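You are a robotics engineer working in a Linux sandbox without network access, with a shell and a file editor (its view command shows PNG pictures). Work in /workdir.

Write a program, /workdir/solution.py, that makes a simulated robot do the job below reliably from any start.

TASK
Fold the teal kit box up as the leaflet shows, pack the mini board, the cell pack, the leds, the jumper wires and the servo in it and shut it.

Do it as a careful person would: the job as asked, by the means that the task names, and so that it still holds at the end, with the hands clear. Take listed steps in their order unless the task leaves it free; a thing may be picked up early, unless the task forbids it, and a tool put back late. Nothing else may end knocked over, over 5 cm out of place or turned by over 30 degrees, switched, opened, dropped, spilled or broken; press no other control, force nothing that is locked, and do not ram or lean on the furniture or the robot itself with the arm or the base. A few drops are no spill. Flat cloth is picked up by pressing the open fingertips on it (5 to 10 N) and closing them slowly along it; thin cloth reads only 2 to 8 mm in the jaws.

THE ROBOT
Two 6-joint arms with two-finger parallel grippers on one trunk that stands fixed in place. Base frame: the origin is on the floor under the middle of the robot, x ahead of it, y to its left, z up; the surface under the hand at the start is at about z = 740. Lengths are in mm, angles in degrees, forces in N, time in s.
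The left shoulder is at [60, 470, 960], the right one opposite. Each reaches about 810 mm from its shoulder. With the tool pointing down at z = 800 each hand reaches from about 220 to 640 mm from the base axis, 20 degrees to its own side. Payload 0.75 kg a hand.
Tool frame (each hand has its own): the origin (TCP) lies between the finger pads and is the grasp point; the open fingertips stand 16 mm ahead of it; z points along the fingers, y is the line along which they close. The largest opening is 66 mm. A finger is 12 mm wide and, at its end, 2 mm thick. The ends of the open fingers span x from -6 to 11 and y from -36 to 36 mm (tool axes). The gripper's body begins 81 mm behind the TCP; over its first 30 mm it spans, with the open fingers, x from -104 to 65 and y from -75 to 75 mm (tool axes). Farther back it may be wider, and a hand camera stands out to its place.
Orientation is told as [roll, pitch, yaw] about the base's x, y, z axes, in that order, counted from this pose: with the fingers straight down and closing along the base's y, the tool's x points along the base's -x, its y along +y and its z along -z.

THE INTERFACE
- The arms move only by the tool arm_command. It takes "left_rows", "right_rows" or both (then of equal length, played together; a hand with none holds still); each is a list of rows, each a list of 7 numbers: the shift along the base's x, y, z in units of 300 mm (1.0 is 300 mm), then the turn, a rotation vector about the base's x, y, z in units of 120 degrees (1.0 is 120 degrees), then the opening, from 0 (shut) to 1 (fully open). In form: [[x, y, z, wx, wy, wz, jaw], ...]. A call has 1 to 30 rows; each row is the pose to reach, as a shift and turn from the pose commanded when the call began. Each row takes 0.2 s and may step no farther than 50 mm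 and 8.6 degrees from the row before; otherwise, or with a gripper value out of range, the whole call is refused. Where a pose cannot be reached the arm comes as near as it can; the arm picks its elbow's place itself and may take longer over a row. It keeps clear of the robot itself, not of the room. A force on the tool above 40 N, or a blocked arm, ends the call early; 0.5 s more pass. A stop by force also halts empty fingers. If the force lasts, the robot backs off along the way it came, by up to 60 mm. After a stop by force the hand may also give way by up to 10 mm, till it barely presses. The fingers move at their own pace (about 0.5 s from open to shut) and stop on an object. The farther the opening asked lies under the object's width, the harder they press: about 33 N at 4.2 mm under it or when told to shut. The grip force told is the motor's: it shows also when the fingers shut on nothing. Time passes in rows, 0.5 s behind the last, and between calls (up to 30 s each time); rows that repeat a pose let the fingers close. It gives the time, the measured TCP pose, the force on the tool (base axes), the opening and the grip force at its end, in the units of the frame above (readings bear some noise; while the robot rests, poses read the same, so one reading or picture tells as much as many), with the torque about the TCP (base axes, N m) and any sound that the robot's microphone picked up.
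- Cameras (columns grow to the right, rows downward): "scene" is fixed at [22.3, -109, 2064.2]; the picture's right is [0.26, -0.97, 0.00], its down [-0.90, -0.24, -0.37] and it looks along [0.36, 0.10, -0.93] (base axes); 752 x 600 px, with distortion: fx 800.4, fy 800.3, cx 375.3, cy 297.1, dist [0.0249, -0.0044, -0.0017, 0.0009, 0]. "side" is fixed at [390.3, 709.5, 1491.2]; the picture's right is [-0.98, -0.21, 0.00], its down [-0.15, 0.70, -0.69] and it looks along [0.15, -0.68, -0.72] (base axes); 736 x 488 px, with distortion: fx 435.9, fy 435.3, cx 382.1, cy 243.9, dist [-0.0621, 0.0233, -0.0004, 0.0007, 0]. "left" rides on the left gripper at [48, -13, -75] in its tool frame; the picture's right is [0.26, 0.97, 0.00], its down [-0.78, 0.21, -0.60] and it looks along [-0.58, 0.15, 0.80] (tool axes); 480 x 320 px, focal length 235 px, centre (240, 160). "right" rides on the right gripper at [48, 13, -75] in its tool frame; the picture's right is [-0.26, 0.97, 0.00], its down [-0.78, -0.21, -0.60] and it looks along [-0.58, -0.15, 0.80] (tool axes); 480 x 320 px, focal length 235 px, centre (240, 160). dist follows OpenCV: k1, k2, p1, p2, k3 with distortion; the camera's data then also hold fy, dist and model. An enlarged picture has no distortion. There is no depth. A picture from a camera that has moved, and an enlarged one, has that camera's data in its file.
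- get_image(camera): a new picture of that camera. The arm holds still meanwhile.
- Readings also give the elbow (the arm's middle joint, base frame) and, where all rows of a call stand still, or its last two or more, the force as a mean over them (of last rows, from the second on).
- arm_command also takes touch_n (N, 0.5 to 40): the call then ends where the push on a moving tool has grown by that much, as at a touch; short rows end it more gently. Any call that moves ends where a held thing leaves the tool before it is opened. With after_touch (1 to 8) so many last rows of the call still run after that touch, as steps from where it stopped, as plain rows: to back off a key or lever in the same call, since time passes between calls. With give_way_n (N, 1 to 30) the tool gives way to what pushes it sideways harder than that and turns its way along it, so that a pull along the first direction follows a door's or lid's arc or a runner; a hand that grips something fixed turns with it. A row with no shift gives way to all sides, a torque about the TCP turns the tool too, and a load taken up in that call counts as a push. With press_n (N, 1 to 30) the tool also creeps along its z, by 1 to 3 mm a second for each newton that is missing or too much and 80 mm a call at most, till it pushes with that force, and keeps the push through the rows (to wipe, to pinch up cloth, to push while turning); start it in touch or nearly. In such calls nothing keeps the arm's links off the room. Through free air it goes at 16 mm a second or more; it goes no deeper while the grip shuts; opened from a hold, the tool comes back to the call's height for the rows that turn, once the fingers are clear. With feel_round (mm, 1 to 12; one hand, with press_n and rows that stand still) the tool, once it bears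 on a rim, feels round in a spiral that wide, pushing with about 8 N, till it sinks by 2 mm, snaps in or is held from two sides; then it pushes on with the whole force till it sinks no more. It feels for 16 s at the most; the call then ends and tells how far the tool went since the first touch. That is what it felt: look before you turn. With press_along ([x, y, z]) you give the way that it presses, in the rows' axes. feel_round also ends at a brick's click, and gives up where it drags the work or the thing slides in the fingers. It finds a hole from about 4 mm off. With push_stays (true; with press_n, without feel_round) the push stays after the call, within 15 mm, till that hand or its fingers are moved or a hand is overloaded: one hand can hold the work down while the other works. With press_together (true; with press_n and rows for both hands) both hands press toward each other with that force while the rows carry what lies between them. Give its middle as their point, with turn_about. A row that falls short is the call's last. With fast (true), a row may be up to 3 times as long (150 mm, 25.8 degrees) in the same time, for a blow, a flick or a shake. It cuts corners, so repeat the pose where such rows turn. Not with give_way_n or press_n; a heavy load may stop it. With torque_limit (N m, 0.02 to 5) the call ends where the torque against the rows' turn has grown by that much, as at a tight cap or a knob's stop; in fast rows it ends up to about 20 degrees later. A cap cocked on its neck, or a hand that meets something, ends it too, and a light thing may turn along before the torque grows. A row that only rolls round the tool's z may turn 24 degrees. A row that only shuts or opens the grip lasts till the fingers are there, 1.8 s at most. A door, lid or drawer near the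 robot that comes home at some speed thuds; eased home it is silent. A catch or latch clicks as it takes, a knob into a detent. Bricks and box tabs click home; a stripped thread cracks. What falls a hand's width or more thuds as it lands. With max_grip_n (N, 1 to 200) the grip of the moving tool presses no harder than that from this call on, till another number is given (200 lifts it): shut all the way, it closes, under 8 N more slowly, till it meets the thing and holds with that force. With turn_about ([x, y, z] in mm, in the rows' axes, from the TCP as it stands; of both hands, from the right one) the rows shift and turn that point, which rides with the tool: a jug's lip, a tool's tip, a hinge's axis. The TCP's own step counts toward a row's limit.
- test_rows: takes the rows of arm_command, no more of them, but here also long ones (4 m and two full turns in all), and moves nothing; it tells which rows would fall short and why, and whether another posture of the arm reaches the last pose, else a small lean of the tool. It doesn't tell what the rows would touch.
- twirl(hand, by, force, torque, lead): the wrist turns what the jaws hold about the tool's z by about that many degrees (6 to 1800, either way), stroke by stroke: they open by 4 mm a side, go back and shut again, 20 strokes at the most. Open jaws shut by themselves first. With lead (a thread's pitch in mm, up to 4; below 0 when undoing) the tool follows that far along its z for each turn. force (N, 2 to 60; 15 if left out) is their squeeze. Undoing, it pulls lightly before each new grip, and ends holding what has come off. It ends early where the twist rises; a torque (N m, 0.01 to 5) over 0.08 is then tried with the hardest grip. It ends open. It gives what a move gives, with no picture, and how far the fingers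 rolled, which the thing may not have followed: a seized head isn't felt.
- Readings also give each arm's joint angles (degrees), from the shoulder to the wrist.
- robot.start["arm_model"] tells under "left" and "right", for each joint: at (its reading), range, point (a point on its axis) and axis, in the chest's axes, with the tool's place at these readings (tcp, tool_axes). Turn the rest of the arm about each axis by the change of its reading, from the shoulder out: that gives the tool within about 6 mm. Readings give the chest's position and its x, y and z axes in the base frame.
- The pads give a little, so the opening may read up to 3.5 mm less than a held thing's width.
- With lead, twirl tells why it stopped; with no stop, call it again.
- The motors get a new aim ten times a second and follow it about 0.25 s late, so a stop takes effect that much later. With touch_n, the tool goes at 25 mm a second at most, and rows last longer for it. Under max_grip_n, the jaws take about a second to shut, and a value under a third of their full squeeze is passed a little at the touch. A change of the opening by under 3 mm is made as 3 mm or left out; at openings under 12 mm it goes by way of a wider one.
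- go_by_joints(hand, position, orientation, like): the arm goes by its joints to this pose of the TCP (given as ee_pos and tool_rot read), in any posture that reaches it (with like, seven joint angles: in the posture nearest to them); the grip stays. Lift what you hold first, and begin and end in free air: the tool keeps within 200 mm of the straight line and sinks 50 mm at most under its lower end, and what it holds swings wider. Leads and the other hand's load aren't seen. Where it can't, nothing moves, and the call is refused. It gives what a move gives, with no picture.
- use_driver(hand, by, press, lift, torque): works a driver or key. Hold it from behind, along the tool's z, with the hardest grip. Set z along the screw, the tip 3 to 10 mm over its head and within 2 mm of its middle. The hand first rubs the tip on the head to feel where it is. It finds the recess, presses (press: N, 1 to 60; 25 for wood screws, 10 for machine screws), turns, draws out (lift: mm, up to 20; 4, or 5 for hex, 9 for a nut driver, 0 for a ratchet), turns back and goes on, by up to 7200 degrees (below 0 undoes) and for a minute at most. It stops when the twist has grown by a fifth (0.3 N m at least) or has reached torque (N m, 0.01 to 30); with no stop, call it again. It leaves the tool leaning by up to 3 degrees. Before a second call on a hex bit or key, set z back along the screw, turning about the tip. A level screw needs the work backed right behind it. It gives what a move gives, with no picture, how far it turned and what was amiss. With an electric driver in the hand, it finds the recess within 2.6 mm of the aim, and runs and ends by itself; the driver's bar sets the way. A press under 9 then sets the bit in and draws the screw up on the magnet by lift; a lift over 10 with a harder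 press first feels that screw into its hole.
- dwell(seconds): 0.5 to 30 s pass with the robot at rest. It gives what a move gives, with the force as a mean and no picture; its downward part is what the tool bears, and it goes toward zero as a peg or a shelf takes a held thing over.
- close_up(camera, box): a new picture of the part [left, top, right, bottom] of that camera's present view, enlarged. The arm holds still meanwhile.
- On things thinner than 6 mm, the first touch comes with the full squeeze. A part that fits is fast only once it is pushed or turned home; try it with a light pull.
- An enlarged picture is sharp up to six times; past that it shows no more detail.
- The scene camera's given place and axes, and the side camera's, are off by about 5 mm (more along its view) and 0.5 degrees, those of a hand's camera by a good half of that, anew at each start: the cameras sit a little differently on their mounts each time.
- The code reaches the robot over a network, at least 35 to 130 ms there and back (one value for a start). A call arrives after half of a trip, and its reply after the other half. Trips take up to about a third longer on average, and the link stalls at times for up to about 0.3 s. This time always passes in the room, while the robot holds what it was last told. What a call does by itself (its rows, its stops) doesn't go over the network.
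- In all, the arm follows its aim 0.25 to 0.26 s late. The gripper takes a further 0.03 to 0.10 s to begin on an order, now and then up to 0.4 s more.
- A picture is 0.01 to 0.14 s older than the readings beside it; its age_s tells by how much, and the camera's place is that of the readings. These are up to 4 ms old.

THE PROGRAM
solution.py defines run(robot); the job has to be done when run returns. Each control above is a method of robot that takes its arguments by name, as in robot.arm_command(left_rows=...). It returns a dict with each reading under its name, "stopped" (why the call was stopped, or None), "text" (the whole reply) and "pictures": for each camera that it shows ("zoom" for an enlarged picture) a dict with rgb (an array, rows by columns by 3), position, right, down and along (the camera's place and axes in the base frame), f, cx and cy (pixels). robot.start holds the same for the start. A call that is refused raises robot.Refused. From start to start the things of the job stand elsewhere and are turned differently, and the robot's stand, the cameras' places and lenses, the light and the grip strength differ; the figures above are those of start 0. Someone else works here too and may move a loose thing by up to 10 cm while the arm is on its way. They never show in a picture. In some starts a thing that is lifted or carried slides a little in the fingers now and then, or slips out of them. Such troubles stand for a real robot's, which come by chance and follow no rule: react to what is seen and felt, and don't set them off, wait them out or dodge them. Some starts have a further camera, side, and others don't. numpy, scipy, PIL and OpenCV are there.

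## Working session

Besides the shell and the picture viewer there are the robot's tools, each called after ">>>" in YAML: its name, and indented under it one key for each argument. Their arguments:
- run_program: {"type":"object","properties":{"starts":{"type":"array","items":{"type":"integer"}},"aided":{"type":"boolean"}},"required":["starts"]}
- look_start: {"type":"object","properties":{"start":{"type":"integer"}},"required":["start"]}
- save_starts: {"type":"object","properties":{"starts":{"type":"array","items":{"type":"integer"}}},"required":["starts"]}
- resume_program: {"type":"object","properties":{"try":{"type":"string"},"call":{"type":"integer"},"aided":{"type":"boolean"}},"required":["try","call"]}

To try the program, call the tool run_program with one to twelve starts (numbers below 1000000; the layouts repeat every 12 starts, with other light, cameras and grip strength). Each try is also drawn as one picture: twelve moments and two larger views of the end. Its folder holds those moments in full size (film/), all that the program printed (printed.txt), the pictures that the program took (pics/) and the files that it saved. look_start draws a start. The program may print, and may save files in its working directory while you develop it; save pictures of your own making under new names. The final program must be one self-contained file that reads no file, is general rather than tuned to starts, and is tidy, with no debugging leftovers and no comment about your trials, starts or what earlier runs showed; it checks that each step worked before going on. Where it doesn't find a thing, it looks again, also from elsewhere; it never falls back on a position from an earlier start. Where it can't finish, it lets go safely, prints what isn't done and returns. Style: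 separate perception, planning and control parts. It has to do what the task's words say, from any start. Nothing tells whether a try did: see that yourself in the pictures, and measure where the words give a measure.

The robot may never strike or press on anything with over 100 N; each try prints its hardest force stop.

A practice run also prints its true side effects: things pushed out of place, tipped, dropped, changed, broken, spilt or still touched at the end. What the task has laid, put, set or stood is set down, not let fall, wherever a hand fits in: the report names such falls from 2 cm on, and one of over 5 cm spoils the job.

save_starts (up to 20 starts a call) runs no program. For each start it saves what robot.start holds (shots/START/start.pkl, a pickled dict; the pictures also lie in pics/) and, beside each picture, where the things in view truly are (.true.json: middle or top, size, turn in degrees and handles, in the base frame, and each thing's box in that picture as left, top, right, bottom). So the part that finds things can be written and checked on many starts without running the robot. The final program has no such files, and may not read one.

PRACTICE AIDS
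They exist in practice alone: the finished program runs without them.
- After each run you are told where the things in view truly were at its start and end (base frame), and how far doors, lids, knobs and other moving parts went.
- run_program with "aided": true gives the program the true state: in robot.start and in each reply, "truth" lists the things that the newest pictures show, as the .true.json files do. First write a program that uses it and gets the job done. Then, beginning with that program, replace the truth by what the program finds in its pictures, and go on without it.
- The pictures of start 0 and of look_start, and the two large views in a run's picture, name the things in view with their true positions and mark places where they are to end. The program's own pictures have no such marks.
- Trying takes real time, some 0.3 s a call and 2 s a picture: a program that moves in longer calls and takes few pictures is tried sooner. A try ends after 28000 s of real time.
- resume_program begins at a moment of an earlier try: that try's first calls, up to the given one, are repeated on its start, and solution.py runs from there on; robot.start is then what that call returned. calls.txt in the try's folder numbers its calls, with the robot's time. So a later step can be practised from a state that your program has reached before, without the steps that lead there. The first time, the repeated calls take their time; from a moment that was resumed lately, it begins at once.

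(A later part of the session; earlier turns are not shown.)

>>> run_program:
  starts: [328,337,338,339,340,341,342,343,344,345,346,347]
  aided: true

```text
start 328: the program ran to its end; ended at 962 s after 655 calls; force stops 0; side effects: none; picture: runs/075_start328/film.png
truly, at the start (base frame, mm): teal kit box middle [438.0, 108.0, 741.0], turned 13.0 degrees; mini board middle [393.0, -211.0, 748.0], turned -26.0 degrees; teal kit box inside top [437.0, 110.0, 743.0], turned 13.0 degrees; cell pack middle [513.0, -192.0, 748.0], turned -170.0 degrees; leds middle [639.0, -224.0, 748.0], turned 82.0 degrees; jumper wires middle [629.0, -72.0, 748.0], turned -138.0 degrees; servo middle [306.0, -224.0, 749.0], turned -157.0 degrees; teal kit box left side middle [320.0, 81.0, 741.0], turned to 0.0 degrees (shut 90.0, open 0.0); teal kit box left back ear middle [296.0, 185.0, 741.0], turned to 0.0 degrees (shut 90.0, open 0.0); teal kit box left front ear middle [346.0, -24.0, 741.0], turned to -0.0 degrees (shut 90.0, open 0.0); teal kit box inner wall middle [478.0, -62.0, 741.0], turned to -0.0 degrees (shut 90.0, open 0.0); teal kit box wall top middle [471.0, -31.0, 741.0], turned to -0.0 degrees (shut 90.0, open 0.0); teal kit box back wall middle [412.0, 216.0, 741.0], turned to -0.0 degrees (shut 90.0, open 0.0); teal kit box front wall middle [463.0, 1.0, 741.0], turned to -0.0 degrees (shut 90.0, open 0.0); teal kit box left lid wing middle [281.0, 297.0, 741.0], turned to 0.0 degrees (shut 90.0, open 0.0); teal kit box lid middle [388.0, 319.0, 741.0], turned to 0.0 degrees (shut 90.0, open 0.0)
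truly, at the end (base frame, mm): teal kit box middle [403.0, -130.0, 741.0], turned 1.0 degrees; mini board middle [360.0, -100.0, 751.0], turned 90.0 degrees; teal kit box inside top [402.0, -128.0, 743.0], turned 1.0 degrees; cell pack middle [450.0, -160.0, 751.0], turned -89.0 degrees; leds middle [404.0, -167.0, 751.0], turned 91.0 degrees; jumper wires middle [411.0, -97.0, 751.0], turned 91.0 degrees; servo middle [357.0, -164.0, 752.0], turned 90.0 degrees; purple keycap middle [345.0, 542.0, 746.0], turned -92.0 degrees; green keycap middle [345.0, 592.0, 746.0], turned -88.0 degrees; orange keycap middle [345.0, 492.0, 746.0], turned -87.0 degrees; blue keycap middle [397.0, 542.0, 746.0], turned -94.0 degrees; white keycap middle [397.0, 592.0, 746.0], turned -96.0 degrees; red keycap middle [397.0, 492.0, 746.0], turned -90.0 degrees; yellow keycap middle [449.0, 542.0, 746.0], turned -83.0 degrees; pink keycap middle [449.0, 592.0, 746.0], turned -89.0 degrees; brass knob middle [515.0, 572.0, 748.0], turned -90.0 degrees
truly, parts that move: teal kit box left side turns from 90 (shut) to 0 (open) degrees: 0 at the start, 0 to 161.8 on the way, 89.7 at the end; teal kit box left back ear turns from 90 (shut) to 0 (open) degrees: 0 at the start, -78.9 to 165.1 on the way, 89.5 at the end; teal kit box left front ear turns from 90 (shut) to 0 (open) degrees: -0 at the start, -77.3 to 168.9 on the way, 89.6 at the end; teal kit box inner wall turns from 90 (shut) to 0 (open) degrees: -0 at the start, -1.3 to 103.1 on the way, 90.2 at the end; teal kit box wall top turns from 90 (shut) to 0 (open) degrees: -0 at the start, -0.1 to 98.2 on the way, 89.1 at the end; teal kit box back wall turns from 90 (shut) to 0 (open) degrees: -0 at the start, -0.1 to 90.4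 on the way, 88.1 at the end; teal kit box front wall turns from 90 (shut) to 0 (open) degrees: -0 at the start, -0 to 90.4 on the way, 89.5 at the end; teal kit box left lid wing turns from 90 (shut) to 0 (open) degrees: 0 at the start, 0 to 172 on the way, 88.3 at the end

start 337: the program ran to its end; ended at 1065 s after 705 calls; force stops 0; side effects: none; picture: runs/075_start337/film.png
truly, at the start (base frame, mm): teal kit box middle [393.0, 57.0, 741.0], turned 0.0 degrees; mini board middle [374.0, -249.0, 748.0], turned 89.0 degrees; teal kit box inside top [393.0, 58.0, 743.0], turned 0.0 degrees; cell pack middle [541.0, -192.0, 748.0], turned -86.0 degrees; leds middle [306.0, -263.0, 748.0], turned -120.0 degrees; jumper wires middle [489.0, -269.0, 748.0], turned -23.0 degrees; servo middle [565.0, -290.0, 749.0], turned 101.0 degrees; teal kit box left front ear middle [271.0, -50.0, 741.0], turned to -0.0 degrees (shut 90.0, open 0.0); teal kit box left side middle [272.0, 58.0, 741.0], turned to 0.0 degrees (shut 90.0, open 0.0); teal kit box front wall middle [392.0, -54.0, 741.0], turned to -0.0 degrees (shut 90.0, open 0.0); teal kit box wall top middle [392.0, -87.0, 741.0], turned to -0.0 degrees (shut 90.0, open 0.0); teal kit box inner wall middle [391.0, -118.0, 741.0], turned to -0.0 degrees (shut 90.0, open 0.0); teal kit box left back ear middle [273.0, 165.0, 741.0], turned to 0.0 degrees (shut 90.0, open 0.0); teal kit box back wall middle [394.0, 167.0, 741.0], turned to -0.0 degrees (shut 90.0, open 0.0); teal kit box right front ear middle [512.0, -52.0, 741.0], turned to -0.0 degrees (shut 90.0, open 0.0); teal kit box right side middle [513.0, 56.0, 741.0], turned to -0.0 degrees (shut 90.0, open 0.0)
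truly, at the end (base frame, mm): teal kit box middle [404.0, -123.0, 741.0], turned 0.0 degrees; mini board middle [367.0, -89.0, 751.0], turned -90.0 degrees; teal kit box inside top [404.0, -121.0, 743.0], turned 0.0 degrees; cell pack middle [450.0, -151.0, 751.0], turned 90.0 degrees; leds middle [411.0, -155.0, 751.0], turned 86.0 degrees; jumper wires middle [416.0, -90.0, 751.0], turned -89.0 degrees; servo middle [362.0, -158.0, 752.0], turned 91.0 degrees; green keycap middle [295.0, 542.0, 746.0], turned -88.0 degrees; white keycap middle [347.0, 542.0, 746.0], turned -96.0 degrees; purple keycap middle [295.0, 492.0, 746.0], turned -92.0 degrees; blue keycap middle [347.0, 492.0, 746.0], turned -94.0 degrees; orange keycap middle [295.0, 442.0, 746.0], turned -87.0 degrees; yellow keycap middle [399.0, 492.0, 746.0], turned -83.0 degrees; red keycap middle [347.0, 442.0, 746.0], turned -90.0 degrees; keypad case middle [395.0, 662.0, 757.0], turned -90.0 degrees; brass knob middle [465.0, 522.0, 748.0], turned -90.0 degrees
truly, parts that move: teal kit box left front ear turns from 90 (shut) to 0 (open) degrees: -0 at the start, -78.7 to 171.5 on the way, 89.6 at the end; teal kit box left side turns from 90 (shut) to 0 (open) degrees: 0 at the start, 0 to 161.6 on the way, 89.6 at the end; teal kit box front wall turns from 90 (shut) to 0 (open) degrees: -0 at the start, -0 to 90.5 on the way, 89.5 at the end; teal kit box wall top turns from 90 (shut) to 0 (open) degrees: -0 at the start, -0.2 to 98.4 on the way, 88.9 at the end; teal kit box inner wall turns from 90 (shut) to 0 (open) degrees: -0 at the start, -1 to 109.5 on the way, 90.3 at the end; teal kit box left back ear turns from 90 (shut) to 0 (open) degrees: 0 at the start, -78.9 to 165.8 on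 the way, 89.5 at the end; teal kit box back wall turns from 90 (shut) to 0 (open) degrees: -0 at the start, -0.1 to 90.5 on the way, 87.9 at the end; teal kit box right front ear turns from 90 (shut) to 0 (open) degrees: -0 at the start, -78.8 to 166.9 on the way, 89.6 at the end

start 338: the program ran to its end; ended at 144 s after 116 calls; force stops 0; side effects: none; picture: runs/075_start338/film.png
truly, at the start (base frame, mm): teal kit box middle [349.0, 37.0, 741.0], turned -27.0 degrees; mini board middle [294.0, -330.0, 748.0], turned -123.0 degrees; teal kit box inside top [349.0, 39.0, 743.0], turned -27.0 degrees; cell pack middle [311.0, -251.0, 748.0], turned 6.0 degrees; leds middle [389.0, -262.0, 748.0], turned -54.0 degrees; jumper wires middle [439.0, -334.0, 748.0], turned 14.0 degrees; servo middle [602.0, -218.0, 749.0], turned -34.0 degrees; teal kit box front wall middle [299.0, -62.0, 741.0], turned to -0.0 degrees (shut 90.0, open 0.0); teal kit box wall top middle [284.0, -91.0, 741.0], turned to -0.0 degrees (shut 90.0, open 0.0); teal kit box left front ear middle [193.0, -5.0, 741.0], turned to -0.0 degrees (shut 90.0, open 0.0); teal kit box inner wall middle [270.0, -119.0, 741.0], turned to -0.0 degrees (shut 90.0, open 0.0); teal kit box left side middle [241.0, 91.0, 741.0], turned to 0.0 degrees (shut 90.0, open 0.0); teal kit box right front ear middle [408.0, -113.0, 741.0], turned to -0.0 degrees (shut 90.0, open 0.0); teal kit box right side middle [456.0, -17.0, 741.0], turned to -0.0 degrees (shut 90.0, open 0.0); teal kit box back wall middle [398.0, 136.0, 741.0], turned to -0.0 degrees (shut 90.0, open 0.0); teal kit box left back ear middle [289.0, 187.0, 741.0], turned to 0.0 degrees (shut 90.0, open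 0.0)
truly, at the end (base frame, mm): teal kit box middle [371.0, 28.0, 742.0], turned -18.0 degrees; mini board middle [294.0, -330.0, 748.0], turned -123.0 degrees; teal kit box inside top [372.0, 29.0, 743.0], turned -18.0 degrees; cell pack middle [370.0, -346.0, 748.0], turned 90.0 degrees; leds middle [395.0, -263.0, 748.0], turned 179.0 degrees; jumper wires middle [439.0, -334.0, 748.0], turned 14.0 degrees; servo middle [602.0, -218.0, 749.0], turned -34.0 degrees; teal kit box right side middle [486.0, -9.0, 742.0], turned to 0.2 degrees (shut 90.0, open 0.0); teal kit box front wall middle [338.0, -78.0, 742.0], turned to 0.1 degrees (shut 90.0, open 0.0); teal kit box right front ear middle [453.0, -112.0, 742.0], turned to 0.0 degrees (shut 90.0, open 0.0); teal kit box wall top middle [328.0, -109.0, 742.0], turned to -0.0 degrees (shut 90.0, open 0.0); teal kit box back wall middle [405.0, 133.0, 742.0], turned to -0.0 degrees (shut 90.0, open 0.0); teal kit box left side middle [256.0, 64.0, 742.0], turned to 0.3 degrees (shut 90.0, open 0.0); teal kit box right back ear middle [519.0, 94.0, 742.0], turned to 0.2 degrees (shut 90.0, open 0.0); teal kit box inner wall middle [318.0, -139.0, 742.0], turned to -0.0 degrees (shut 90.0, open 0.0); teal kit box left front ear middle [224.0, -38.0, 742.0], turned to 0.3 degrees (shut 90.0, open 0.0)
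truly, parts that move: teal kit box front wall turns from 90 (shut) to 0 (open) degrees: -0 at the start, -0 to 0.1 on the way, 0.1 at the end; teal kit box wall top turns from 90 (shut) to 0 (open) degrees: -0 at the start, -0 to -0 on the way, -0 at the end; teal kit box left front ear turns from 90 (shut) to 0 (open) degrees: -0 at the start, -0 to 0.3 on the way, 0.3 at the end; teal kit box inner wall turns from 90 (shut) to 0 (open) degrees: -0 at the start, -0 to -0 on the way, -0 at the end; teal kit box left side turns from 90 (shut) to 0 (open) degrees: 0 at the start, 0 to 0.3 on the way, 0.3 at the end; teal kit box right front ear turns from 90 (shut) to 0 (open) degrees: -0 at the start, -0 to -0 on the way, 0 at the end; teal kit box right side turns from 90 (shut) to 0 (open) degrees: -0 at the start, -0 to 0.2 on the way, 0.2 at the end; teal kit box back wall turns from 90 (shut) to 0 (open) degrees: -0 at the start, -0.1 to -0 on the way, -0 at the end
move the box for the near wall: the right hand cannot reach [425.   1. 745.]

start 339: the program ran to its end; ended at 904 s after 594 calls; force stops 0; side effects: none; picture: runs/075_start339/film.png
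truly, at the start (base frame, mm): teal kit box middle [418.0, -10.0, 741.0], turned 15.0 degrees; mini board middle [305.0, -261.0, 748.0], turned -114.0 degrees; teal kit box inside top [418.0, -8.0, 743.0], turned 15.0 degrees; cell pack middle [378.0, -361.0, 748.0], turned 47.0 degrees; leds middle [527.0, -285.0, 748.0], turned 68.0 degrees; jumper wires middle [276.0, -380.0, 748.0], turned -96.0 degrees; servo middle [467.0, -368.0, 749.0], turned 82.0 degrees; teal kit box left side middle [301.0, -40.0, 741.0], turned to 0.0 degrees (shut 90.0, open 0.0); teal kit box left back ear middle [275.0, 64.0, 741.0], turned to 0.0 degrees (shut 90.0, open 0.0); teal kit box left front ear middle [329.0, -144.0, 741.0], turned to -0.0 degrees (shut 90.0, open 0.0); teal kit box back wall middle [390.0, 97.0, 741.0], turned to -0.0 degrees (shut 90.0, open 0.0); teal kit box front wall middle [446.0, -117.0, 741.0], turned to -0.0 degrees (shut 90.0, open 0.0); teal kit box left lid wing middle [257.0, 175.0, 741.0], turned to 0.0 degrees (shut 90.0, open 0.0); teal kit box wall top middle [454.0, -149.0, 741.0], turned to -0.0 degrees (shut 90.0, open 0.0); teal kit box inner wall middle [462.0, -179.0, 741.0], turned to -0.0 degrees (shut 90.0, open 0.0); teal kit box lid middle [364.0, 199.0, 741.0], turned to 0.0 degrees (shut 90.0, open 0.0)
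truly, at the end (base frame, mm): teal kit box middle [409.0, -121.0, 741.0], turned 0.0 degrees; mini board middle [373.0, -89.0, 751.0], turned 91.0 degrees; teal kit box inside top [409.0, -119.0, 743.0], turned 0.0 degrees; cell pack middle [457.0, -155.0, 751.0], turned 90.0 degrees; leds middle [412.0, -157.0, 751.0], turned 91.0 degrees; jumper wires middle [422.0, -90.0, 751.0], turned -89.0 degrees; servo middle [365.0, -157.0, 752.0], turned 90.0 degrees; keypad case middle [395.0, 563.0, 757.0], turned -90.0 degrees; green keycap middle [295.0, 442.0, 746.0], turned -88.0 degrees; white keycap middle [347.0, 443.0, 746.0], turned -96.0 degrees; pink keycap middle [399.0, 442.0, 746.0], turned -89.0 degrees; purple keycap middle [295.0, 392.0, 746.0], turned -92.0 degrees; switch holder middle [345.0, 738.0, 747.0], turned -90.0 degrees; blue keycap middle [347.0, 393.0, 746.0], turned -94.0 degrees; yellow keycap middle [399.0, 393.0, 746.0], turned -83.0 degrees; orange keycap middle [295.0, 343.0, 746.0], turned -87.0 degrees
truly, parts that move: teal kit box left side turns from 90 (shut) to 0 (open) degrees: 0 at the start, 0 to 161.8 on the way, 89.6 at the end; teal kit box left back ear turns from 90 (shut) to 0 (open) degrees: 0 at the start, -78.8 to 168.7 on the way, 89.5 at the end; teal kit box left front ear turns from 90 (shut) to 0 (open) degrees: -0 at the start, -78.6 to 167.2 on the way, 89.6 at the end; teal kit box back wall turns from 90 (shut) to 0 (open) degrees: -0 at the start, -0.1 to 90.4 on the way, 88.5 at the end; teal kit box front wall turns from 90 (shut) to 0 (open) degrees: -0 at the start, -0 to 90.5 on the way, 89.5 at the end; teal kit box left lid wing turns from 90 (shut) to 0 (open) degrees: 0 at the start, 0 to 172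 on the way, 88.3 at the end; teal kit box wall top turns from 90 (shut) to 0 (open) degrees: -0 at the start, -0.2 to 98 on the way, 88.9 at the end; teal kit box inner wall turns from 90 (shut) to 0 (open) degrees: -0 at the start, -0.6 to 110.5 on the way, 90.4 at the end

start 340: the program ran to its end; ended at 969 s after 661 calls; force stops 0; side effects: none; picture: runs/075_start340/film.png
truly, at the start (base frame, mm): teal kit box middle [438.0, 108.0, 741.0], turned 13.0 degrees; mini board middle [393.0, -211.0, 748.0], turned -26.0 degrees; teal kit box inside top [437.0, 110.0, 743.0], turned 13.0 degrees; cell pack middle [513.0, -192.0, 748.0], turned -170.0 degrees; leds middle [639.0, -224.0, 748.0], turned 82.0 degrees; jumper wires middle [629.0, -72.0, 748.0], turned -138.0 degrees; servo middle [306.0, -224.0, 749.0], turned -157.0 degrees; teal kit box left side middle [320.0, 81.0, 741.0], turned to 0.0 degrees (shut 90.0, open 0.0); teal kit box left back ear middle [296.0, 185.0, 741.0], turned to 0.0 degrees (shut 90.0, open 0.0); teal kit box left front ear middle [346.0, -24.0, 741.0], turned to -0.0 degrees (shut 90.0, open 0.0); teal kit box back wall middle [412.0, 216.0, 741.0], turned to -0.0 degrees (shut 90.0, open 0.0); teal kit box front wall middle [463.0, 1.0, 741.0], turned to -0.0 degrees (shut 90.0, open 0.0); teal kit box wall top middle [471.0, -31.0, 741.0], turned to -0.0 degrees (shut 90.0, open 0.0); teal kit box inner wall middle [478.0, -62.0, 741.0], turned to -0.0 degrees (shut 90.0, open 0.0); teal kit box left lid wing middle [281.0, 297.0, 741.0], turned to 0.0 degrees (shut 90.0, open 0.0); teal kit box right side middle [555.0, 136.0, 741.0], turned to -0.0 degrees (shut 90.0, open 0.0)
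truly, at the end (base frame, mm): teal kit box middle [410.0, -125.0, 741.0], turned 1.0 degrees; mini board middle [372.0, -93.0, 751.0], turned -88.0 degrees; teal kit box inside top [410.0, -123.0, 743.0], turned 1.0 degrees; cell pack middle [457.0, -156.0, 751.0], turned -89.0 degrees; leds middle [412.0, -160.0, 751.0], turned 91.0 degrees; jumper wires middle [422.0, -92.0, 751.0], turned 91.0 degrees; servo middle [363.0, -164.0, 752.0], turned -88.0 degrees; purple keycap middle [345.0, 542.0, 746.0], turned -92.0 degrees; green keycap middle [345.0, 592.0, 746.0], turned -88.0 degrees; orange keycap middle [345.0, 492.0, 746.0], turned -87.0 degrees; blue keycap middle [397.0, 542.0, 746.0], turned -94.0 degrees; white keycap middle [397.0, 592.0, 746.0], turned -96.0 degrees; red keycap middle [397.0, 492.0, 746.0], turned -90.0 degrees; yellow keycap middle [449.0, 542.0, 746.0], turned -83.0 degrees; pink keycap middle [449.0, 592.0, 746.0], turned -89.0 degrees; keypad case middle [445.0, 712.0, 757.0], turned -90.0 degrees
truly, parts that move: teal kit box left side turns from 90 (shut) to 0 (open) degrees: 0 at the start, 0 to 161.7 on the way, 89.7 at the end; teal kit box left back ear turns from 90 (shut) to 0 (open) degrees: 0 at the start, -78.9 to 167.6 on the way, 89.5 at the end; teal kit box left front ear turns from 90 (shut) to 0 (open) degrees: -0 at the start, -78.4 to 167.4 on the way, 89.6 at the end; teal kit box back wall turns from 90 (shut) to 0 (open) degrees: -0 at the start, -0.1 to 90.4 on the way, 88.3 at the end; teal kit box front wall turns from 90 (shut) to 0 (open) degrees: -0 at the start, -0 to 90.4 on the way, 89.5 at the end; teal kit box wall top turns from 90 (shut) to 0 (open) degrees: -0 at the start, -0.1 to 97.6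 on the way, 89.2 at the end; teal kit box inner wall turns from 90 (shut) to 0 (open) degrees: -0 at the start, -0 to 111.1 on the way, 90.1 at the end; teal kit box left lid wing turns from 90 (shut) to 0 (open) degrees: 0 at the start, 0 to 172 on the way, 88.3 at the end

start 341: the program ran to its end; ended at 977 s after 628 calls; force stops 0; side effects: none; picture: runs/075_start341/film.png
truly, at the start (base frame, mm): teal kit box middle [485.0, 54.0, 741.0], turned -9.0 degrees; mini board middle [351.0, -267.0, 748.0], turned 45.0 degrees; teal kit box inside top [485.0, 56.0, 743.0], turned -9.0 degrees; cell pack middle [464.0, -201.0, 748.0], turned 157.0 degrees; leds middle [620.0, -282.0, 748.0], turned 96.0 degrees; jumper wires middle [468.0, -364.0, 748.0], turned 36.0 degrees; servo middle [512.0, -284.0, 749.0], turned -125.0 degrees; teal kit box inner wall middle [458.0, -119.0, 741.0], turned to -0.0 degrees (shut 90.0, open 0.0); teal kit box wall top middle [463.0, -87.0, 741.0], turned to -0.0 degrees (shut 90.0, open 0.0); teal kit box front wall middle [468.0, -55.0, 741.0], turned to -0.0 degrees (shut 90.0, open 0.0); teal kit box left front ear middle [349.0, -34.0, 741.0], turned to -0.0 degrees (shut 90.0, open 0.0); teal kit box left side middle [365.0, 72.0, 741.0], turned to 0.0 degrees (shut 90.0, open 0.0); teal kit box right front ear middle [587.0, -70.0, 741.0], turned to -0.0 degrees (shut 90.0, open 0.0); teal kit box left back ear middle [382.0, 179.0, 741.0], turned to 0.0 degrees (shut 90.0, open 0.0); teal kit box back wall middle [501.0, 164.0, 741.0], turned to -0.0 degrees (shut 90.0, open 0.0); teal kit box left lid wing middle [409.0, 288.0, 741.0], turned to 0.0 degrees (shut 90.0, open 0.0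)
truly, at the end (base frame, mm): teal kit box middle [400.0, -126.0, 741.0], turned 0.0 degrees; mini board middle [364.0, -95.0, 751.0], turned -90.0 degrees; teal kit box inside top [400.0, -124.0, 743.0], turned 0.0 degrees; cell pack middle [449.0, -152.0, 751.0], turned 92.0 degrees; leds middle [406.0, -160.0, 751.0], turned 90.0 degrees; jumper wires middle [416.0, -91.0, 751.0], turned 91.0 degrees; servo middle [356.0, -163.0, 752.0], turned -91.0 degrees; green keycap middle [345.0, 492.0, 746.0], turned -88.0 degrees; purple keycap middle [345.0, 442.0, 746.0], turned -92.0 degrees; white keycap middle [397.0, 492.0, 746.0], turned -96.0 degrees; blue keycap middle [397.0, 442.0, 746.0], turned -94.0 degrees; keypad case middle [445.0, 612.0, 757.0], turned -90.0 degrees; orange keycap middle [345.0, 392.0, 746.0], turned -87.0 degrees; pink keycap middle [449.0, 492.0, 746.0], turned -89.0 degrees; red keycap middle [397.0, 392.0, 746.0], turned -90.0 degrees; yellow keycap middle [449.0, 442.0, 746.0], turned -83.0 degrees
truly, parts that move: teal kit box inner wall turns from 90 (shut) to 0 (open) degrees: -0 at the start, -1.2 to 109.6 on the way, 90.5 at the end; teal kit box wall top turns from 90 (shut) to 0 (open) degrees: -0 at the start, -0.2 to 98.2 on the way, 88.8 at the end; teal kit box front wall turns from 90 (shut) to 0 (open) degrees: -0 at the start, -0.1 to 90.5 on the way, 89.5 at the end; teal kit box left front ear turns from 90 (shut) to 0 (open) degrees: -0 at the start, -78.8 to 165.7 on the way, 89.6 at the end; teal kit box left side turns from 90 (shut) to 0 (open) degrees: 0 at the start, 0 to 161.6 on the way, 89.7 at the end; teal kit box right front ear turns from 90 (shut) to 0 (open) degrees: -0 at the start, -78.8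 to 167.5 on the way, 89.6 at the end; teal kit box left back ear turns from 90 (shut) to 0 (open) degrees: 0 at the start, -78.8 to 163.9 on the way, 89.5 at the end; teal kit box back wall turns from 90 (shut) to 0 (open) degrees: -0 at the start, -0.2 to 90.4 on the way, 87.9 at the end

start 342: the program ran to its end; ended at 909 s after 612 calls; force stops 0; side effects: none; picture: runs/075_start342/film.png
truly, at the start (base frame, mm): teal kit box middle [460.0, 51.0, 741.0], turned -7.0 degrees; mini board middle [296.0, -380.0, 748.0], turned -113.0 degrees; teal kit box inside top [460.0, 53.0, 743.0], turned -7.0 degrees; cell pack middle [621.0, -249.0, 748.0], turned -58.0 degrees; leds middle [452.0, -369.0, 748.0], turned 60.0 degrees; jumper wires middle [614.0, -359.0, 748.0], turned -109.0 degrees; servo middle [320.0, -274.0, 749.0], turned 125.0 degrees; teal kit box left front ear middle [328.0, -42.0, 741.0], turned to -0.0 degrees (shut 90.0, open 0.0); teal kit box left side middle [340.0, 65.0, 741.0], turned to 0.0 degrees (shut 90.0, open 0.0); teal kit box front wall middle [447.0, -59.0, 741.0], turned to -0.0 degrees (shut 90.0, open 0.0); teal kit box wall top middle [443.0, -91.0, 741.0], turned to -0.0 degrees (shut 90.0, open 0.0); teal kit box inner wall middle [440.0, -123.0, 741.0], turned to -0.0 degrees (shut 90.0, open 0.0); teal kit box left back ear middle [353.0, 172.0, 741.0], turned to 0.0 degrees (shut 90.0, open 0.0); teal kit box back wall middle [473.0, 161.0, 741.0], turned to -0.0 degrees (shut 90.0, open 0.0); teal kit box right front ear middle [567.0, -70.0, 741.0], turned to -0.0 degrees (shut 90.0, open 0.0); teal kit box right side middle [580.0, 37.0, 741.0], turned to -0.0 degrees (shut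 90.0, open 0.0)
truly, at the end (base frame, mm): teal kit box middle [393.0, -136.0, 741.0], turned -1.0 degrees; mini board middle [356.0, -104.0, 751.0], turned -91.0 degrees; teal kit box inside top [393.0, -134.0, 743.0], turned -1.0 degrees; cell pack middle [438.0, -154.0, 751.0], turned -90.0 degrees; leds middle [396.0, -171.0, 751.0], turned 89.0 degrees; jumper wires middle [401.0, -103.0, 751.0], turned -93.0 degrees; servo middle [349.0, -171.0, 752.0], turned 88.0 degrees; green keycap middle [345.0, 492.0, 746.0], turned -88.0 degrees; white keycap middle [397.0, 492.0, 746.0], turned -96.0 degrees; purple keycap middle [345.0, 442.0, 746.0], turned -92.0 degrees; keypad case middle [445.0, 612.0, 757.0], turned -90.0 degrees; blue keycap middle [397.0, 442.0, 746.0], turned -94.0 degrees; pink keycap middle [449.0, 492.0, 746.0], turned -89.0 degrees; orange keycap middle [345.0, 392.0, 746.0], turned -87.0 degrees; yellow keycap middle [449.0, 442.0, 746.0], turned -83.0 degrees; red keycap middle [397.0, 392.0, 746.0], turned -90.0 degrees
truly, parts that move: teal kit box left front ear turns from 90 (shut) to 0 (open) degrees: -0 at the start, -78.1 to 166.4 on the way, 89.6 at the end; teal kit box left side turns from 90 (shut) to 0 (open) degrees: 0 at the start, 0 to 161.6 on the way, 89.6 at the end; teal kit box front wall turns from 90 (shut) to 0 (open) degrees: -0 at the start, -0 to 90.5 on the way, 89.5 at the end; teal kit box wall top turns from 90 (shut) to 0 (open) degrees: -0 at the start, -0.1 to 98.2 on the way, 88.1 at the end; teal kit box inner wall turns from 90 (shut) to 0 (open) degrees: -0 at the start, -1.1 to 110.7 on the way, 91.2 at the end; teal kit box left back ear turns from 90 (shut) to 0 (open) degrees: 0 at the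 start, -78.8 to 164.9 on the way, 89.5 at the end; teal kit box back wall turns from 90 (shut) to 0 (open) degrees: -0 at the start, -0.1 to 90.4 on the way, 87.9 at the end; teal kit box right front ear turns from 90 (shut) to 0 (open) degrees: -0 at the start, -78.8 to 166.2 on the way, 89.6 at the end

start 343: the program ran to its end; ended at 917 s after 608 calls; force stops 0; side effects: none; picture: runs/075_start343/film.png
truly, at the start (base frame, mm): teal kit box middle [408.0, 71.0, 741.0], turned -17.0 degrees; mini board middle [266.0, -293.0, 748.0], turned -140.0 degrees; teal kit box inside top [409.0, 73.0, 743.0], turned -17.0 degrees; cell pack middle [355.0, -231.0, 748.0], turned -18.0 degrees; leds middle [535.0, -279.0, 748.0], turned 28.0 degrees; jumper wires middle [507.0, -176.0, 748.0], turned 33.0 degrees; servo middle [459.0, -353.0, 749.0], turned 84.0 degrees; teal kit box front wall middle [376.0, -35.0, 741.0], turned to -0.0 degrees (shut 90.0, open 0.0); teal kit box wall top middle [367.0, -66.0, 741.0], turned to -0.0 degrees (shut 90.0, open 0.0); teal kit box left front ear middle [262.0, 2.0, 741.0], turned to -0.0 degrees (shut 90.0, open 0.0); teal kit box inner wall middle [358.0, -97.0, 741.0], turned to -0.0 degrees (shut 90.0, open 0.0); teal kit box left side middle [293.0, 106.0, 741.0], turned to 0.0 degrees (shut 90.0, open 0.0); teal kit box right front ear middle [493.0, -67.0, 741.0], turned to -0.0 degrees (shut 90.0, open 0.0); teal kit box right side middle [524.0, 36.0, 741.0], turned to -0.0 degrees (shut 90.0, open 0.0); teal kit box back wall middle [440.0, 177.0, 741.0], turned to -0.0 degrees (shut 90.0, open 0.0); teal kit box left back ear middle [324.0, 209.0, 741.0], turned to 0.0 degrees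 (shut 90.0, open 0.0)
truly, at the end (base frame, mm): teal kit box middle [396.0, -134.0, 741.0], turned 0.0 degrees; mini board middle [359.0, -105.0, 751.0], turned -89.0 degrees; teal kit box inside top [396.0, -133.0, 743.0], turned 0.0 degrees; cell pack middle [445.0, -167.0, 751.0], turned -89.0 degrees; leds middle [400.0, -169.0, 751.0], turned 92.0 degrees; jumper wires middle [411.0, -103.0, 751.0], turned 90.0 degrees; servo middle [352.0, -174.0, 752.0], turned 90.0 degrees; green keycap middle [295.0, 542.0, 746.0], turned -88.0 degrees; white keycap middle [347.0, 542.0, 746.0], turned -96.0 degrees; purple keycap middle [295.0, 492.0, 746.0], turned -92.0 degrees; blue keycap middle [347.0, 492.0, 746.0], turned -94.0 degrees; pink keycap middle [399.0, 542.0, 746.0], turned -89.0 degrees; yellow keycap middle [399.0, 492.0, 746.0], turned -83.0 degrees; orange keycap middle [295.0, 442.0, 746.0], turned -87.0 degrees; red keycap middle [347.0, 442.0, 746.0], turned -90.0 degrees; keypad case middle [395.0, 662.0, 757.0], turned -90.0 degrees
truly, parts that move: teal kit box front wall turns from 90 (shut) to 0 (open) degrees: -0 at the start, -0 to 90.4 on the way, 89.5 at the end; teal kit box wall top turns from 90 (shut) to 0 (open) degrees: -0 at the start, -0.1 to 98.1 on the way, 88.9 at the end; teal kit box left front ear turns from 90 (shut) to 0 (open) degrees: -0 at the start, -76.8 to 165.3 on the way, 89.6 at the end; teal kit box inner wall turns from 90 (shut) to 0 (open) degrees: -0 at the start, -1 to 111 on the way, 90.4 at the end; teal kit box left side turns from 90 (shut) to 0 (open) degrees: 0 at the start, 0 to 161.6 on the way, 89.7 at the end; teal kit box right front ear turns from 90 (shut) to 0 (open) degrees: -0 at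 the start, -78.8 to 165.9 on the way, 89.6 at the end; teal kit box right side turns from 90 (shut) to 0 (open) degrees: -0 at the start, -0 to 161.7 on the way, 89.6 at the end; teal kit box back wall turns from 90 (shut) to 0 (open) degrees: -0 at the start, -0.1 to 90.4 on the way, 87.9 at the end
pack the leds: the leds is not in the fingers

start 344: the program ran to its end; ended at 1009 s after 665 calls; force stops 0; side effects: none; picture: runs/075_start344/film.png
truly, at the start (base frame, mm): teal kit box middle [399.0, 109.0, 741.0], turned -5.0 degrees; mini board middle [374.0, -278.0, 748.0], turned 172.0 degrees; teal kit box inside top [399.0, 111.0, 743.0], turned -5.0 degrees; cell pack middle [507.0, -140.0, 748.0], turned 19.0 degrees; leds middle [584.0, -275.0, 748.0], turned -5.0 degrees; jumper wires middle [325.0, -191.0, 748.0], turned -91.0 degrees; servo middle [650.0, -153.0, 749.0], turned -31.0 degrees; teal kit box front wall middle [389.0, -1.0, 741.0], turned to -0.0 degrees (shut 90.0, open 0.0); teal kit box left front ear middle [269.0, 12.0, 741.0], turned to -0.0 degrees (shut 90.0, open 0.0); teal kit box left side middle [278.0, 119.0, 741.0], turned to 0.0 degrees (shut 90.0, open 0.0); teal kit box wall top middle [386.0, -34.0, 741.0], turned to -0.0 degrees (shut 90.0, open 0.0); teal kit box inner wall middle [384.0, -65.0, 741.0], turned to -0.0 degrees (shut 90.0, open 0.0); teal kit box right front ear middle [510.0, -8.0, 741.0], turned to -0.0 degrees (shut 90.0, open 0.0); teal kit box back wall middle [408.0, 219.0, 741.0], turned to -0.0 degrees (shut 90.0, open 0.0); teal kit box right side middle [519.0, 99.0, 741.0], turned to -0.0 degrees (shut 90.0, open 0.0); teal kit box left back ear middle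 [288.0, 226.0, 741.0], turned to 0.0 degrees (shut 90.0, open 0.0)
truly, at the end (base frame, mm): teal kit box middle [409.0, -126.0, 741.0], turned 0.0 degrees; mini board middle [370.0, -94.0, 751.0], turned 90.0 degrees; teal kit box inside top [409.0, -124.0, 743.0], turned 0.0 degrees; cell pack middle [453.0, -160.0, 751.0], turned 90.0 degrees; leds middle [412.0, -159.0, 751.0], turned -91.0 degrees; jumper wires middle [420.0, -94.0, 751.0], turned -90.0 degrees; servo middle [365.0, -163.0, 752.0], turned -90.0 degrees; green keycap middle [345.0, 592.0, 746.0], turned -88.0 degrees; purple keycap middle [345.0, 542.0, 746.0], turned -92.0 degrees; orange keycap middle [345.0, 492.0, 746.0], turned -87.0 degrees; white keycap middle [397.0, 592.0, 746.0], turned -96.0 degrees; blue keycap middle [397.0, 542.0, 746.0], turned -94.0 degrees; red keycap middle [397.0, 492.0, 746.0], turned -90.0 degrees; pink keycap middle [449.0, 592.0, 746.0], turned -89.0 degrees; yellow keycap middle [449.0, 542.0, 746.0], turned -83.0 degrees; keypad case middle [445.0, 712.0, 757.0], turned -90.0 degrees
truly, parts that move: teal kit box front wall turns from 90 (shut) to 0 (open) degrees: -0 at the start, -0 to 90.4 on the way, 89.5 at the end; teal kit box left front ear turns from 90 (shut) to 0 (open) degrees: -0 at the start, -78.7 to 166.1 on the way, 89.6 at the end; teal kit box left side turns from 90 (shut) to 0 (open) degrees: 0 at the start, 0 to 161.6 on the way, 89.6 at the end; teal kit box wall top turns from 90 (shut) to 0 (open) degrees: -0 at the start, -0.1 to 98.2 on the way, 89.2 at the end; teal kit box inner wall turns from 90 (shut) to 0 (open) degrees: -0 at the start, -0.9 to 109.2 on the way, 90.1 at the end; teal kit box right front ear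 turns from 90 (shut) to 0 (open) degrees: -0 at the start, -78.9 to 166.3 on the way, 89.6 at the end; teal kit box back wall turns from 90 (shut) to 0 (open) degrees: -0 at the start, -0.1 to 90.5 on the way, 87.9 at the end; teal kit box right side turns from 90 (shut) to 0 (open) degrees: -0 at the start, -0 to 161.8 on the way, 89.6 at the end

start 345: the program ran to its end; ended at 973 s after 632 calls; force stops 0; side effects: none; picture: runs/075_start345/film.png
truly, at the start (base frame, mm): teal kit box middle [397.0, 6.0, 741.0], turned 20.0 degrees; mini board middle [438.0, -372.0, 748.0], turned -51.0 degrees; teal kit box inside top [396.0, 8.0, 743.0], turned 20.0 degrees; cell pack middle [437.0, -277.0, 748.0], turned -85.0 degrees; leds middle [303.0, -343.0, 748.0], turned 69.0 degrees; jumper wires middle [544.0, -239.0, 748.0], turned -45.0 degrees; servo middle [314.0, -211.0, 749.0], turned -50.0 degrees; teal kit box left side middle [283.0, -35.0, 741.0], turned to 0.0 degrees (shut 90.0, open 0.0); teal kit box left back ear middle [247.0, 66.0, 741.0], turned to 0.0 degrees (shut 90.0, open 0.0); teal kit box left front ear middle [320.0, -136.0, 741.0], turned to -0.0 degrees (shut 90.0, open 0.0); teal kit box back wall middle [359.0, 110.0, 741.0], turned to -0.0 degrees (shut 90.0, open 0.0); teal kit box front wall middle [434.0, -98.0, 741.0], turned to -0.0 degrees (shut 90.0, open 0.0); teal kit box wall top middle [445.0, -129.0, 741.0], turned to -0.0 degrees (shut 90.0, open 0.0); teal kit box left lid wing middle [219.0, 175.0, 741.0], turned to 0.0 degrees (shut 90.0, open 0.0); teal kit box inner wall middle [456.0, -159.0, 741.0], turned to -0.0 degrees (shut 90.0, open 0.0); teal kit box lid middle [323.0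, 209.0, 741.0], turned to -0.0 degrees (shut 90.0, open 0.0)
truly, at the end (base frame, mm): teal kit box middle [408.0, -127.0, 741.0], turned 1.0 degrees; mini board middle [371.0, -95.0, 751.0], turned -89.0 degrees; teal kit box inside top [408.0, -125.0, 743.0], turned 1.0 degrees; cell pack middle [457.0, -158.0, 751.0], turned -90.0 degrees; leds middle [410.0, -165.0, 751.0], turned 91.0 degrees; jumper wires middle [421.0, -96.0, 751.0], turned -89.0 degrees; servo middle [365.0, -167.0, 752.0], turned -89.0 degrees; green keycap middle [345.0, 492.0, 746.0], turned -88.0 degrees; white keycap middle [397.0, 493.0, 746.0], turned -96.0 degrees; purple keycap middle [345.0, 442.0, 746.0], turned -92.0 degrees; blue keycap middle [397.0, 443.0, 746.0], turned -94.0 degrees; keypad case middle [445.0, 613.0, 757.0], turned -90.0 degrees; pink keycap middle [449.0, 492.0, 746.0], turned -89.0 degrees; orange keycap middle [345.0, 393.0, 746.0], turned -87.0 degrees; yellow keycap middle [449.0, 443.0, 746.0], turned -83.0 degrees; red keycap middle [397.0, 393.0, 746.0], turned -90.0 degrees
truly, parts that move: teal kit box left side turns from 90 (shut) to 0 (open) degrees: 0 at the start, 0 to 161.7 on the way, 89.6 at the end; teal kit box left back ear turns from 90 (shut) to 0 (open) degrees: 0 at the start, -78.8 to 169 on the way, 89.5 at the end; teal kit box left front ear turns from 90 (shut) to 0 (open) degrees: -0 at the start, -78.5 to 167.3 on the way, 89.6 at the end; teal kit box back wall turns from 90 (shut) to 0 (open) degrees: -0 at the start, -0.1 to 90.4 on the way, 87.9 at the end; teal kit box front wall turns from 90 (shut) to 0 (open) degrees: -0 at the start, -0 to 90.4 on the way, 89.5 at the end; teal kit box wall top turns from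 90 (shut) to 0 (open) degrees: -0 at the start, -0.1 to 98.1 on the way, 89.4 at the end; teal kit box left lid wing turns from 90 (shut) to 0 (open) degrees: 0 at the start, 0 to 170.1 on the way, 88.2 at the end; teal kit box inner wall turns from 90 (shut) to 0 (open) degrees: -0 at the start, -0 to 110 on the way, 89.9 at the end

start 346: the program ran to its end; ended at 936 s after 633 calls; force stops 0; side effects: none; picture: runs/075_start346/film.png
truly, at the start (base frame, mm): teal kit box middle [412.0, 95.0, 741.0], turned -18.0 degrees; mini board middle [283.0, -230.0, 748.0], turned 164.0 degrees; teal kit box inside top [413.0, 96.0, 743.0], turned -18.0 degrees; cell pack middle [422.0, -317.0, 748.0], turned 13.0 degrees; leds middle [617.0, -209.0, 748.0], turned -172.0 degrees; jumper wires middle [460.0, -176.0, 748.0], turned -87.0 degrees; servo middle [513.0, -286.0, 749.0], turned 89.0 degrees; teal kit box left side middle [297.0, 132.0, 741.0], turned to 0.0 degrees (shut 90.0, open 0.0); teal kit box front wall middle [378.0, -11.0, 741.0], turned to -0.0 degrees (shut 90.0, open 0.0); teal kit box left front ear middle [264.0, 30.0, 741.0], turned to -0.0 degrees (shut 90.0, open 0.0); teal kit box wall top middle [368.0, -41.0, 741.0], turned to -0.0 degrees (shut 90.0, open 0.0); teal kit box inner wall middle [358.0, -72.0, 741.0], turned to -0.0 degrees (shut 90.0, open 0.0); teal kit box back wall middle [446.0, 200.0, 741.0], turned to -0.0 degrees (shut 90.0, open 0.0); teal kit box left back ear middle [331.0, 235.0, 741.0], turned to 0.0 degrees (shut 90.0, open 0.0); teal kit box right side middle [527.0, 57.0, 741.0], turned to -0.0 degrees (shut 90.0, open 0.0); teal kit box right front ear middle [493.0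, -45.0, 741.0], turned to -0.0 degrees (shut 90.0, open 0.0)
truly, at the end (base frame, mm): teal kit box middle [411.0, -130.0, 741.0], turned 1.0 degrees; mini board middle [375.0, -93.0, 751.0], turned 91.0 degrees; teal kit box inside top [411.0, -128.0, 743.0], turned 1.0 degrees; cell pack middle [464.0, -156.0, 751.0], turned 93.0 degrees; leds middle [420.0, -159.0, 751.0], turned -90.0 degrees; jumper wires middle [424.0, -95.0, 751.0], turned -89.0 degrees; servo middle [370.0, -163.0, 752.0], turned 91.0 degrees; green keycap middle [295.0, 542.0, 746.0], turned -88.0 degrees; white keycap middle [347.0, 543.0, 746.0], turned -96.0 degrees; purple keycap middle [295.0, 492.0, 746.0], turned -92.0 degrees; blue keycap middle [347.0, 493.0, 746.0], turned -94.0 degrees; pink keycap middle [399.0, 542.0, 746.0], turned -89.0 degrees; keypad case middle [395.0, 663.0, 757.0], turned -90.0 degrees; yellow keycap middle [399.0, 493.0, 746.0], turned -83.0 degrees; orange keycap middle [295.0, 443.0, 746.0], turned -87.0 degrees; red keycap middle [347.0, 443.0, 746.0], turned -90.0 degrees
truly, parts that move: teal kit box left side turns from 90 (shut) to 0 (open) degrees: 0 at the start, 0 to 161.5 on the way, 89.7 at the end; teal kit box front wall turns from 90 (shut) to 0 (open) degrees: -0 at the start, -0 to 90.5 on the way, 89.5 at the end; teal kit box left front ear turns from 90 (shut) to 0 (open) degrees: -0 at the start, -78.2 to 165.3 on the way, 89.6 at the end; teal kit box wall top turns from 90 (shut) to 0 (open) degrees: -0 at the start, -0.1 to 98.3 on the way, 88.9 at the end; teal kit box inner wall turns from 90 (shut) to 0 (open) degrees: -0 at the start, -0.9 to 107.8 on the way, 90.4 at the end; teal kit box back wall turns from 90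 (shut) to 0 (open) degrees: -0 at the start, -0.1 to 90.4 on the way, 87.9 at the end; teal kit box left back ear turns from 90 (shut) to 0 (open) degrees: 0 at the start, -78.2 to 170.2 on the way, 89.5 at the end; teal kit box right side turns from 90 (shut) to 0 (open) degrees: -0 at the start, -0 to 161.8 on the way, 89.6 at the end

start 347: the program ran to its end; ended at 927 s after 624 calls; force stops 0; side effects: none; picture: runs/075_start347/film.png
truly, at the start (base frame, mm): teal kit box middle [472.0, 147.0, 741.0], turned -18.0 degrees; mini board middle [519.0, -233.0, 748.0], turned 2.0 degrees; teal kit box inside top [473.0, 148.0, 743.0], turned -18.0 degrees; cell pack middle [499.0, -135.0, 748.0], turned 92.0 degrees; leds middle [392.0, -205.0, 748.0], turned 14.0 degrees; jumper wires middle [671.0, -125.0, 748.0], turned 53.0 degrees; servo middle [617.0, -213.0, 749.0], turned 166.0 degrees; teal kit box left side middle [358.0, 185.0, 741.0], turned to 0.0 degrees (shut 90.0, open 0.0); teal kit box left front ear middle [324.0, 83.0, 741.0], turned to -0.0 degrees (shut 90.0, open 0.0); teal kit box front wall middle [437.0, 42.0, 741.0], turned to -0.0 degrees (shut 90.0, open 0.0); teal kit box wall top middle [427.0, 11.0, 741.0], turned to -0.0 degrees (shut 90.0, open 0.0); teal kit box inner wall middle [417.0, -19.0, 741.0], turned to -0.0 degrees (shut 90.0, open 0.0); teal kit box left back ear middle [392.0, 287.0, 741.0], turned to 0.0 degrees (shut 90.0, open 0.0); teal kit box back wall middle [508.0, 252.0, 741.0], turned to -0.0 degrees (shut 90.0, open 0.0); teal kit box right side middle [587.0, 109.0, 741.0], turned to -0.0 degrees (shut 90.0, open 0.0); teal kit box right front ear middle [553.0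, 7.0, 741.0], turned to -0.0 degrees (shut 90.0, open 0.0)
truly, at the end (base frame, mm): teal kit box middle [405.0, -122.0, 741.0], turned 1.0 degrees; mini board middle [366.0, -92.0, 751.0], turned 91.0 degrees; teal kit box inside top [405.0, -120.0, 743.0], turned 1.0 degrees; cell pack middle [452.0, -150.0, 751.0], turned -90.0 degrees; leds middle [409.0, -156.0, 751.0], turned 90.0 degrees; jumper wires middle [416.0, -89.0, 751.0], turned 91.0 degrees; servo middle [363.0, -158.0, 752.0], turned 91.0 degrees; purple keycap middle [395.0, 542.0, 746.0], turned -92.0 degrees; green keycap middle [395.0, 592.0, 746.0], turned -88.0 degrees; orange keycap middle [395.0, 492.0, 746.0], turned -87.0 degrees; blue keycap middle [447.0, 542.0, 746.0], turned -94.0 degrees; white keycap middle [447.0, 592.0, 746.0], turned -96.0 degrees; red keycap middle [447.0, 492.0, 746.0], turned -90.0 degrees; yellow keycap middle [499.0, 542.0, 746.0], turned -83.0 degrees; pink keycap middle [499.0, 592.0, 746.0], turned -89.0 degrees; keypad case middle [495.0, 712.0, 757.0], turned -90.0 degrees
truly, parts that move: teal kit box left side turns from 90 (shut) to 0 (open) degrees: 0 at the start, 0 to 161.6 on the way, 89.7 at the end; teal kit box left front ear turns from 90 (shut) to 0 (open) degrees: -0 at the start, -78.2 to 168.5 on the way, 89.6 at the end; teal kit box front wall turns from 90 (shut) to 0 (open) degrees: -0 at the start, -0 to 90.4 on the way, 89.5 at the end; teal kit box wall top turns from 90 (shut) to 0 (open) degrees: -0 at the start, -0.1 to 98 on the way, 88.8 at the end; teal kit box inner wall turns from 90 (shut) to 0 (open) degrees: -0 at the start, -0 to 110.3 on the way, 90.5 at the end; teal kit box left back ear turns from 90 (shut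) to 0 (open) degrees: 0 at the start, -78.7 to 166.1 on the way, 90.8 at the end; teal kit box back wall turns from 90 (shut) to 0 (open) degrees: -0 at the start, -0.1 to 90.4 on the way, 88.7 at the end; teal kit box right side turns from 90 (shut) to 0 (open) degrees: -0 at the start, -0 to 161.8 on the way, 89.6 at the end
```

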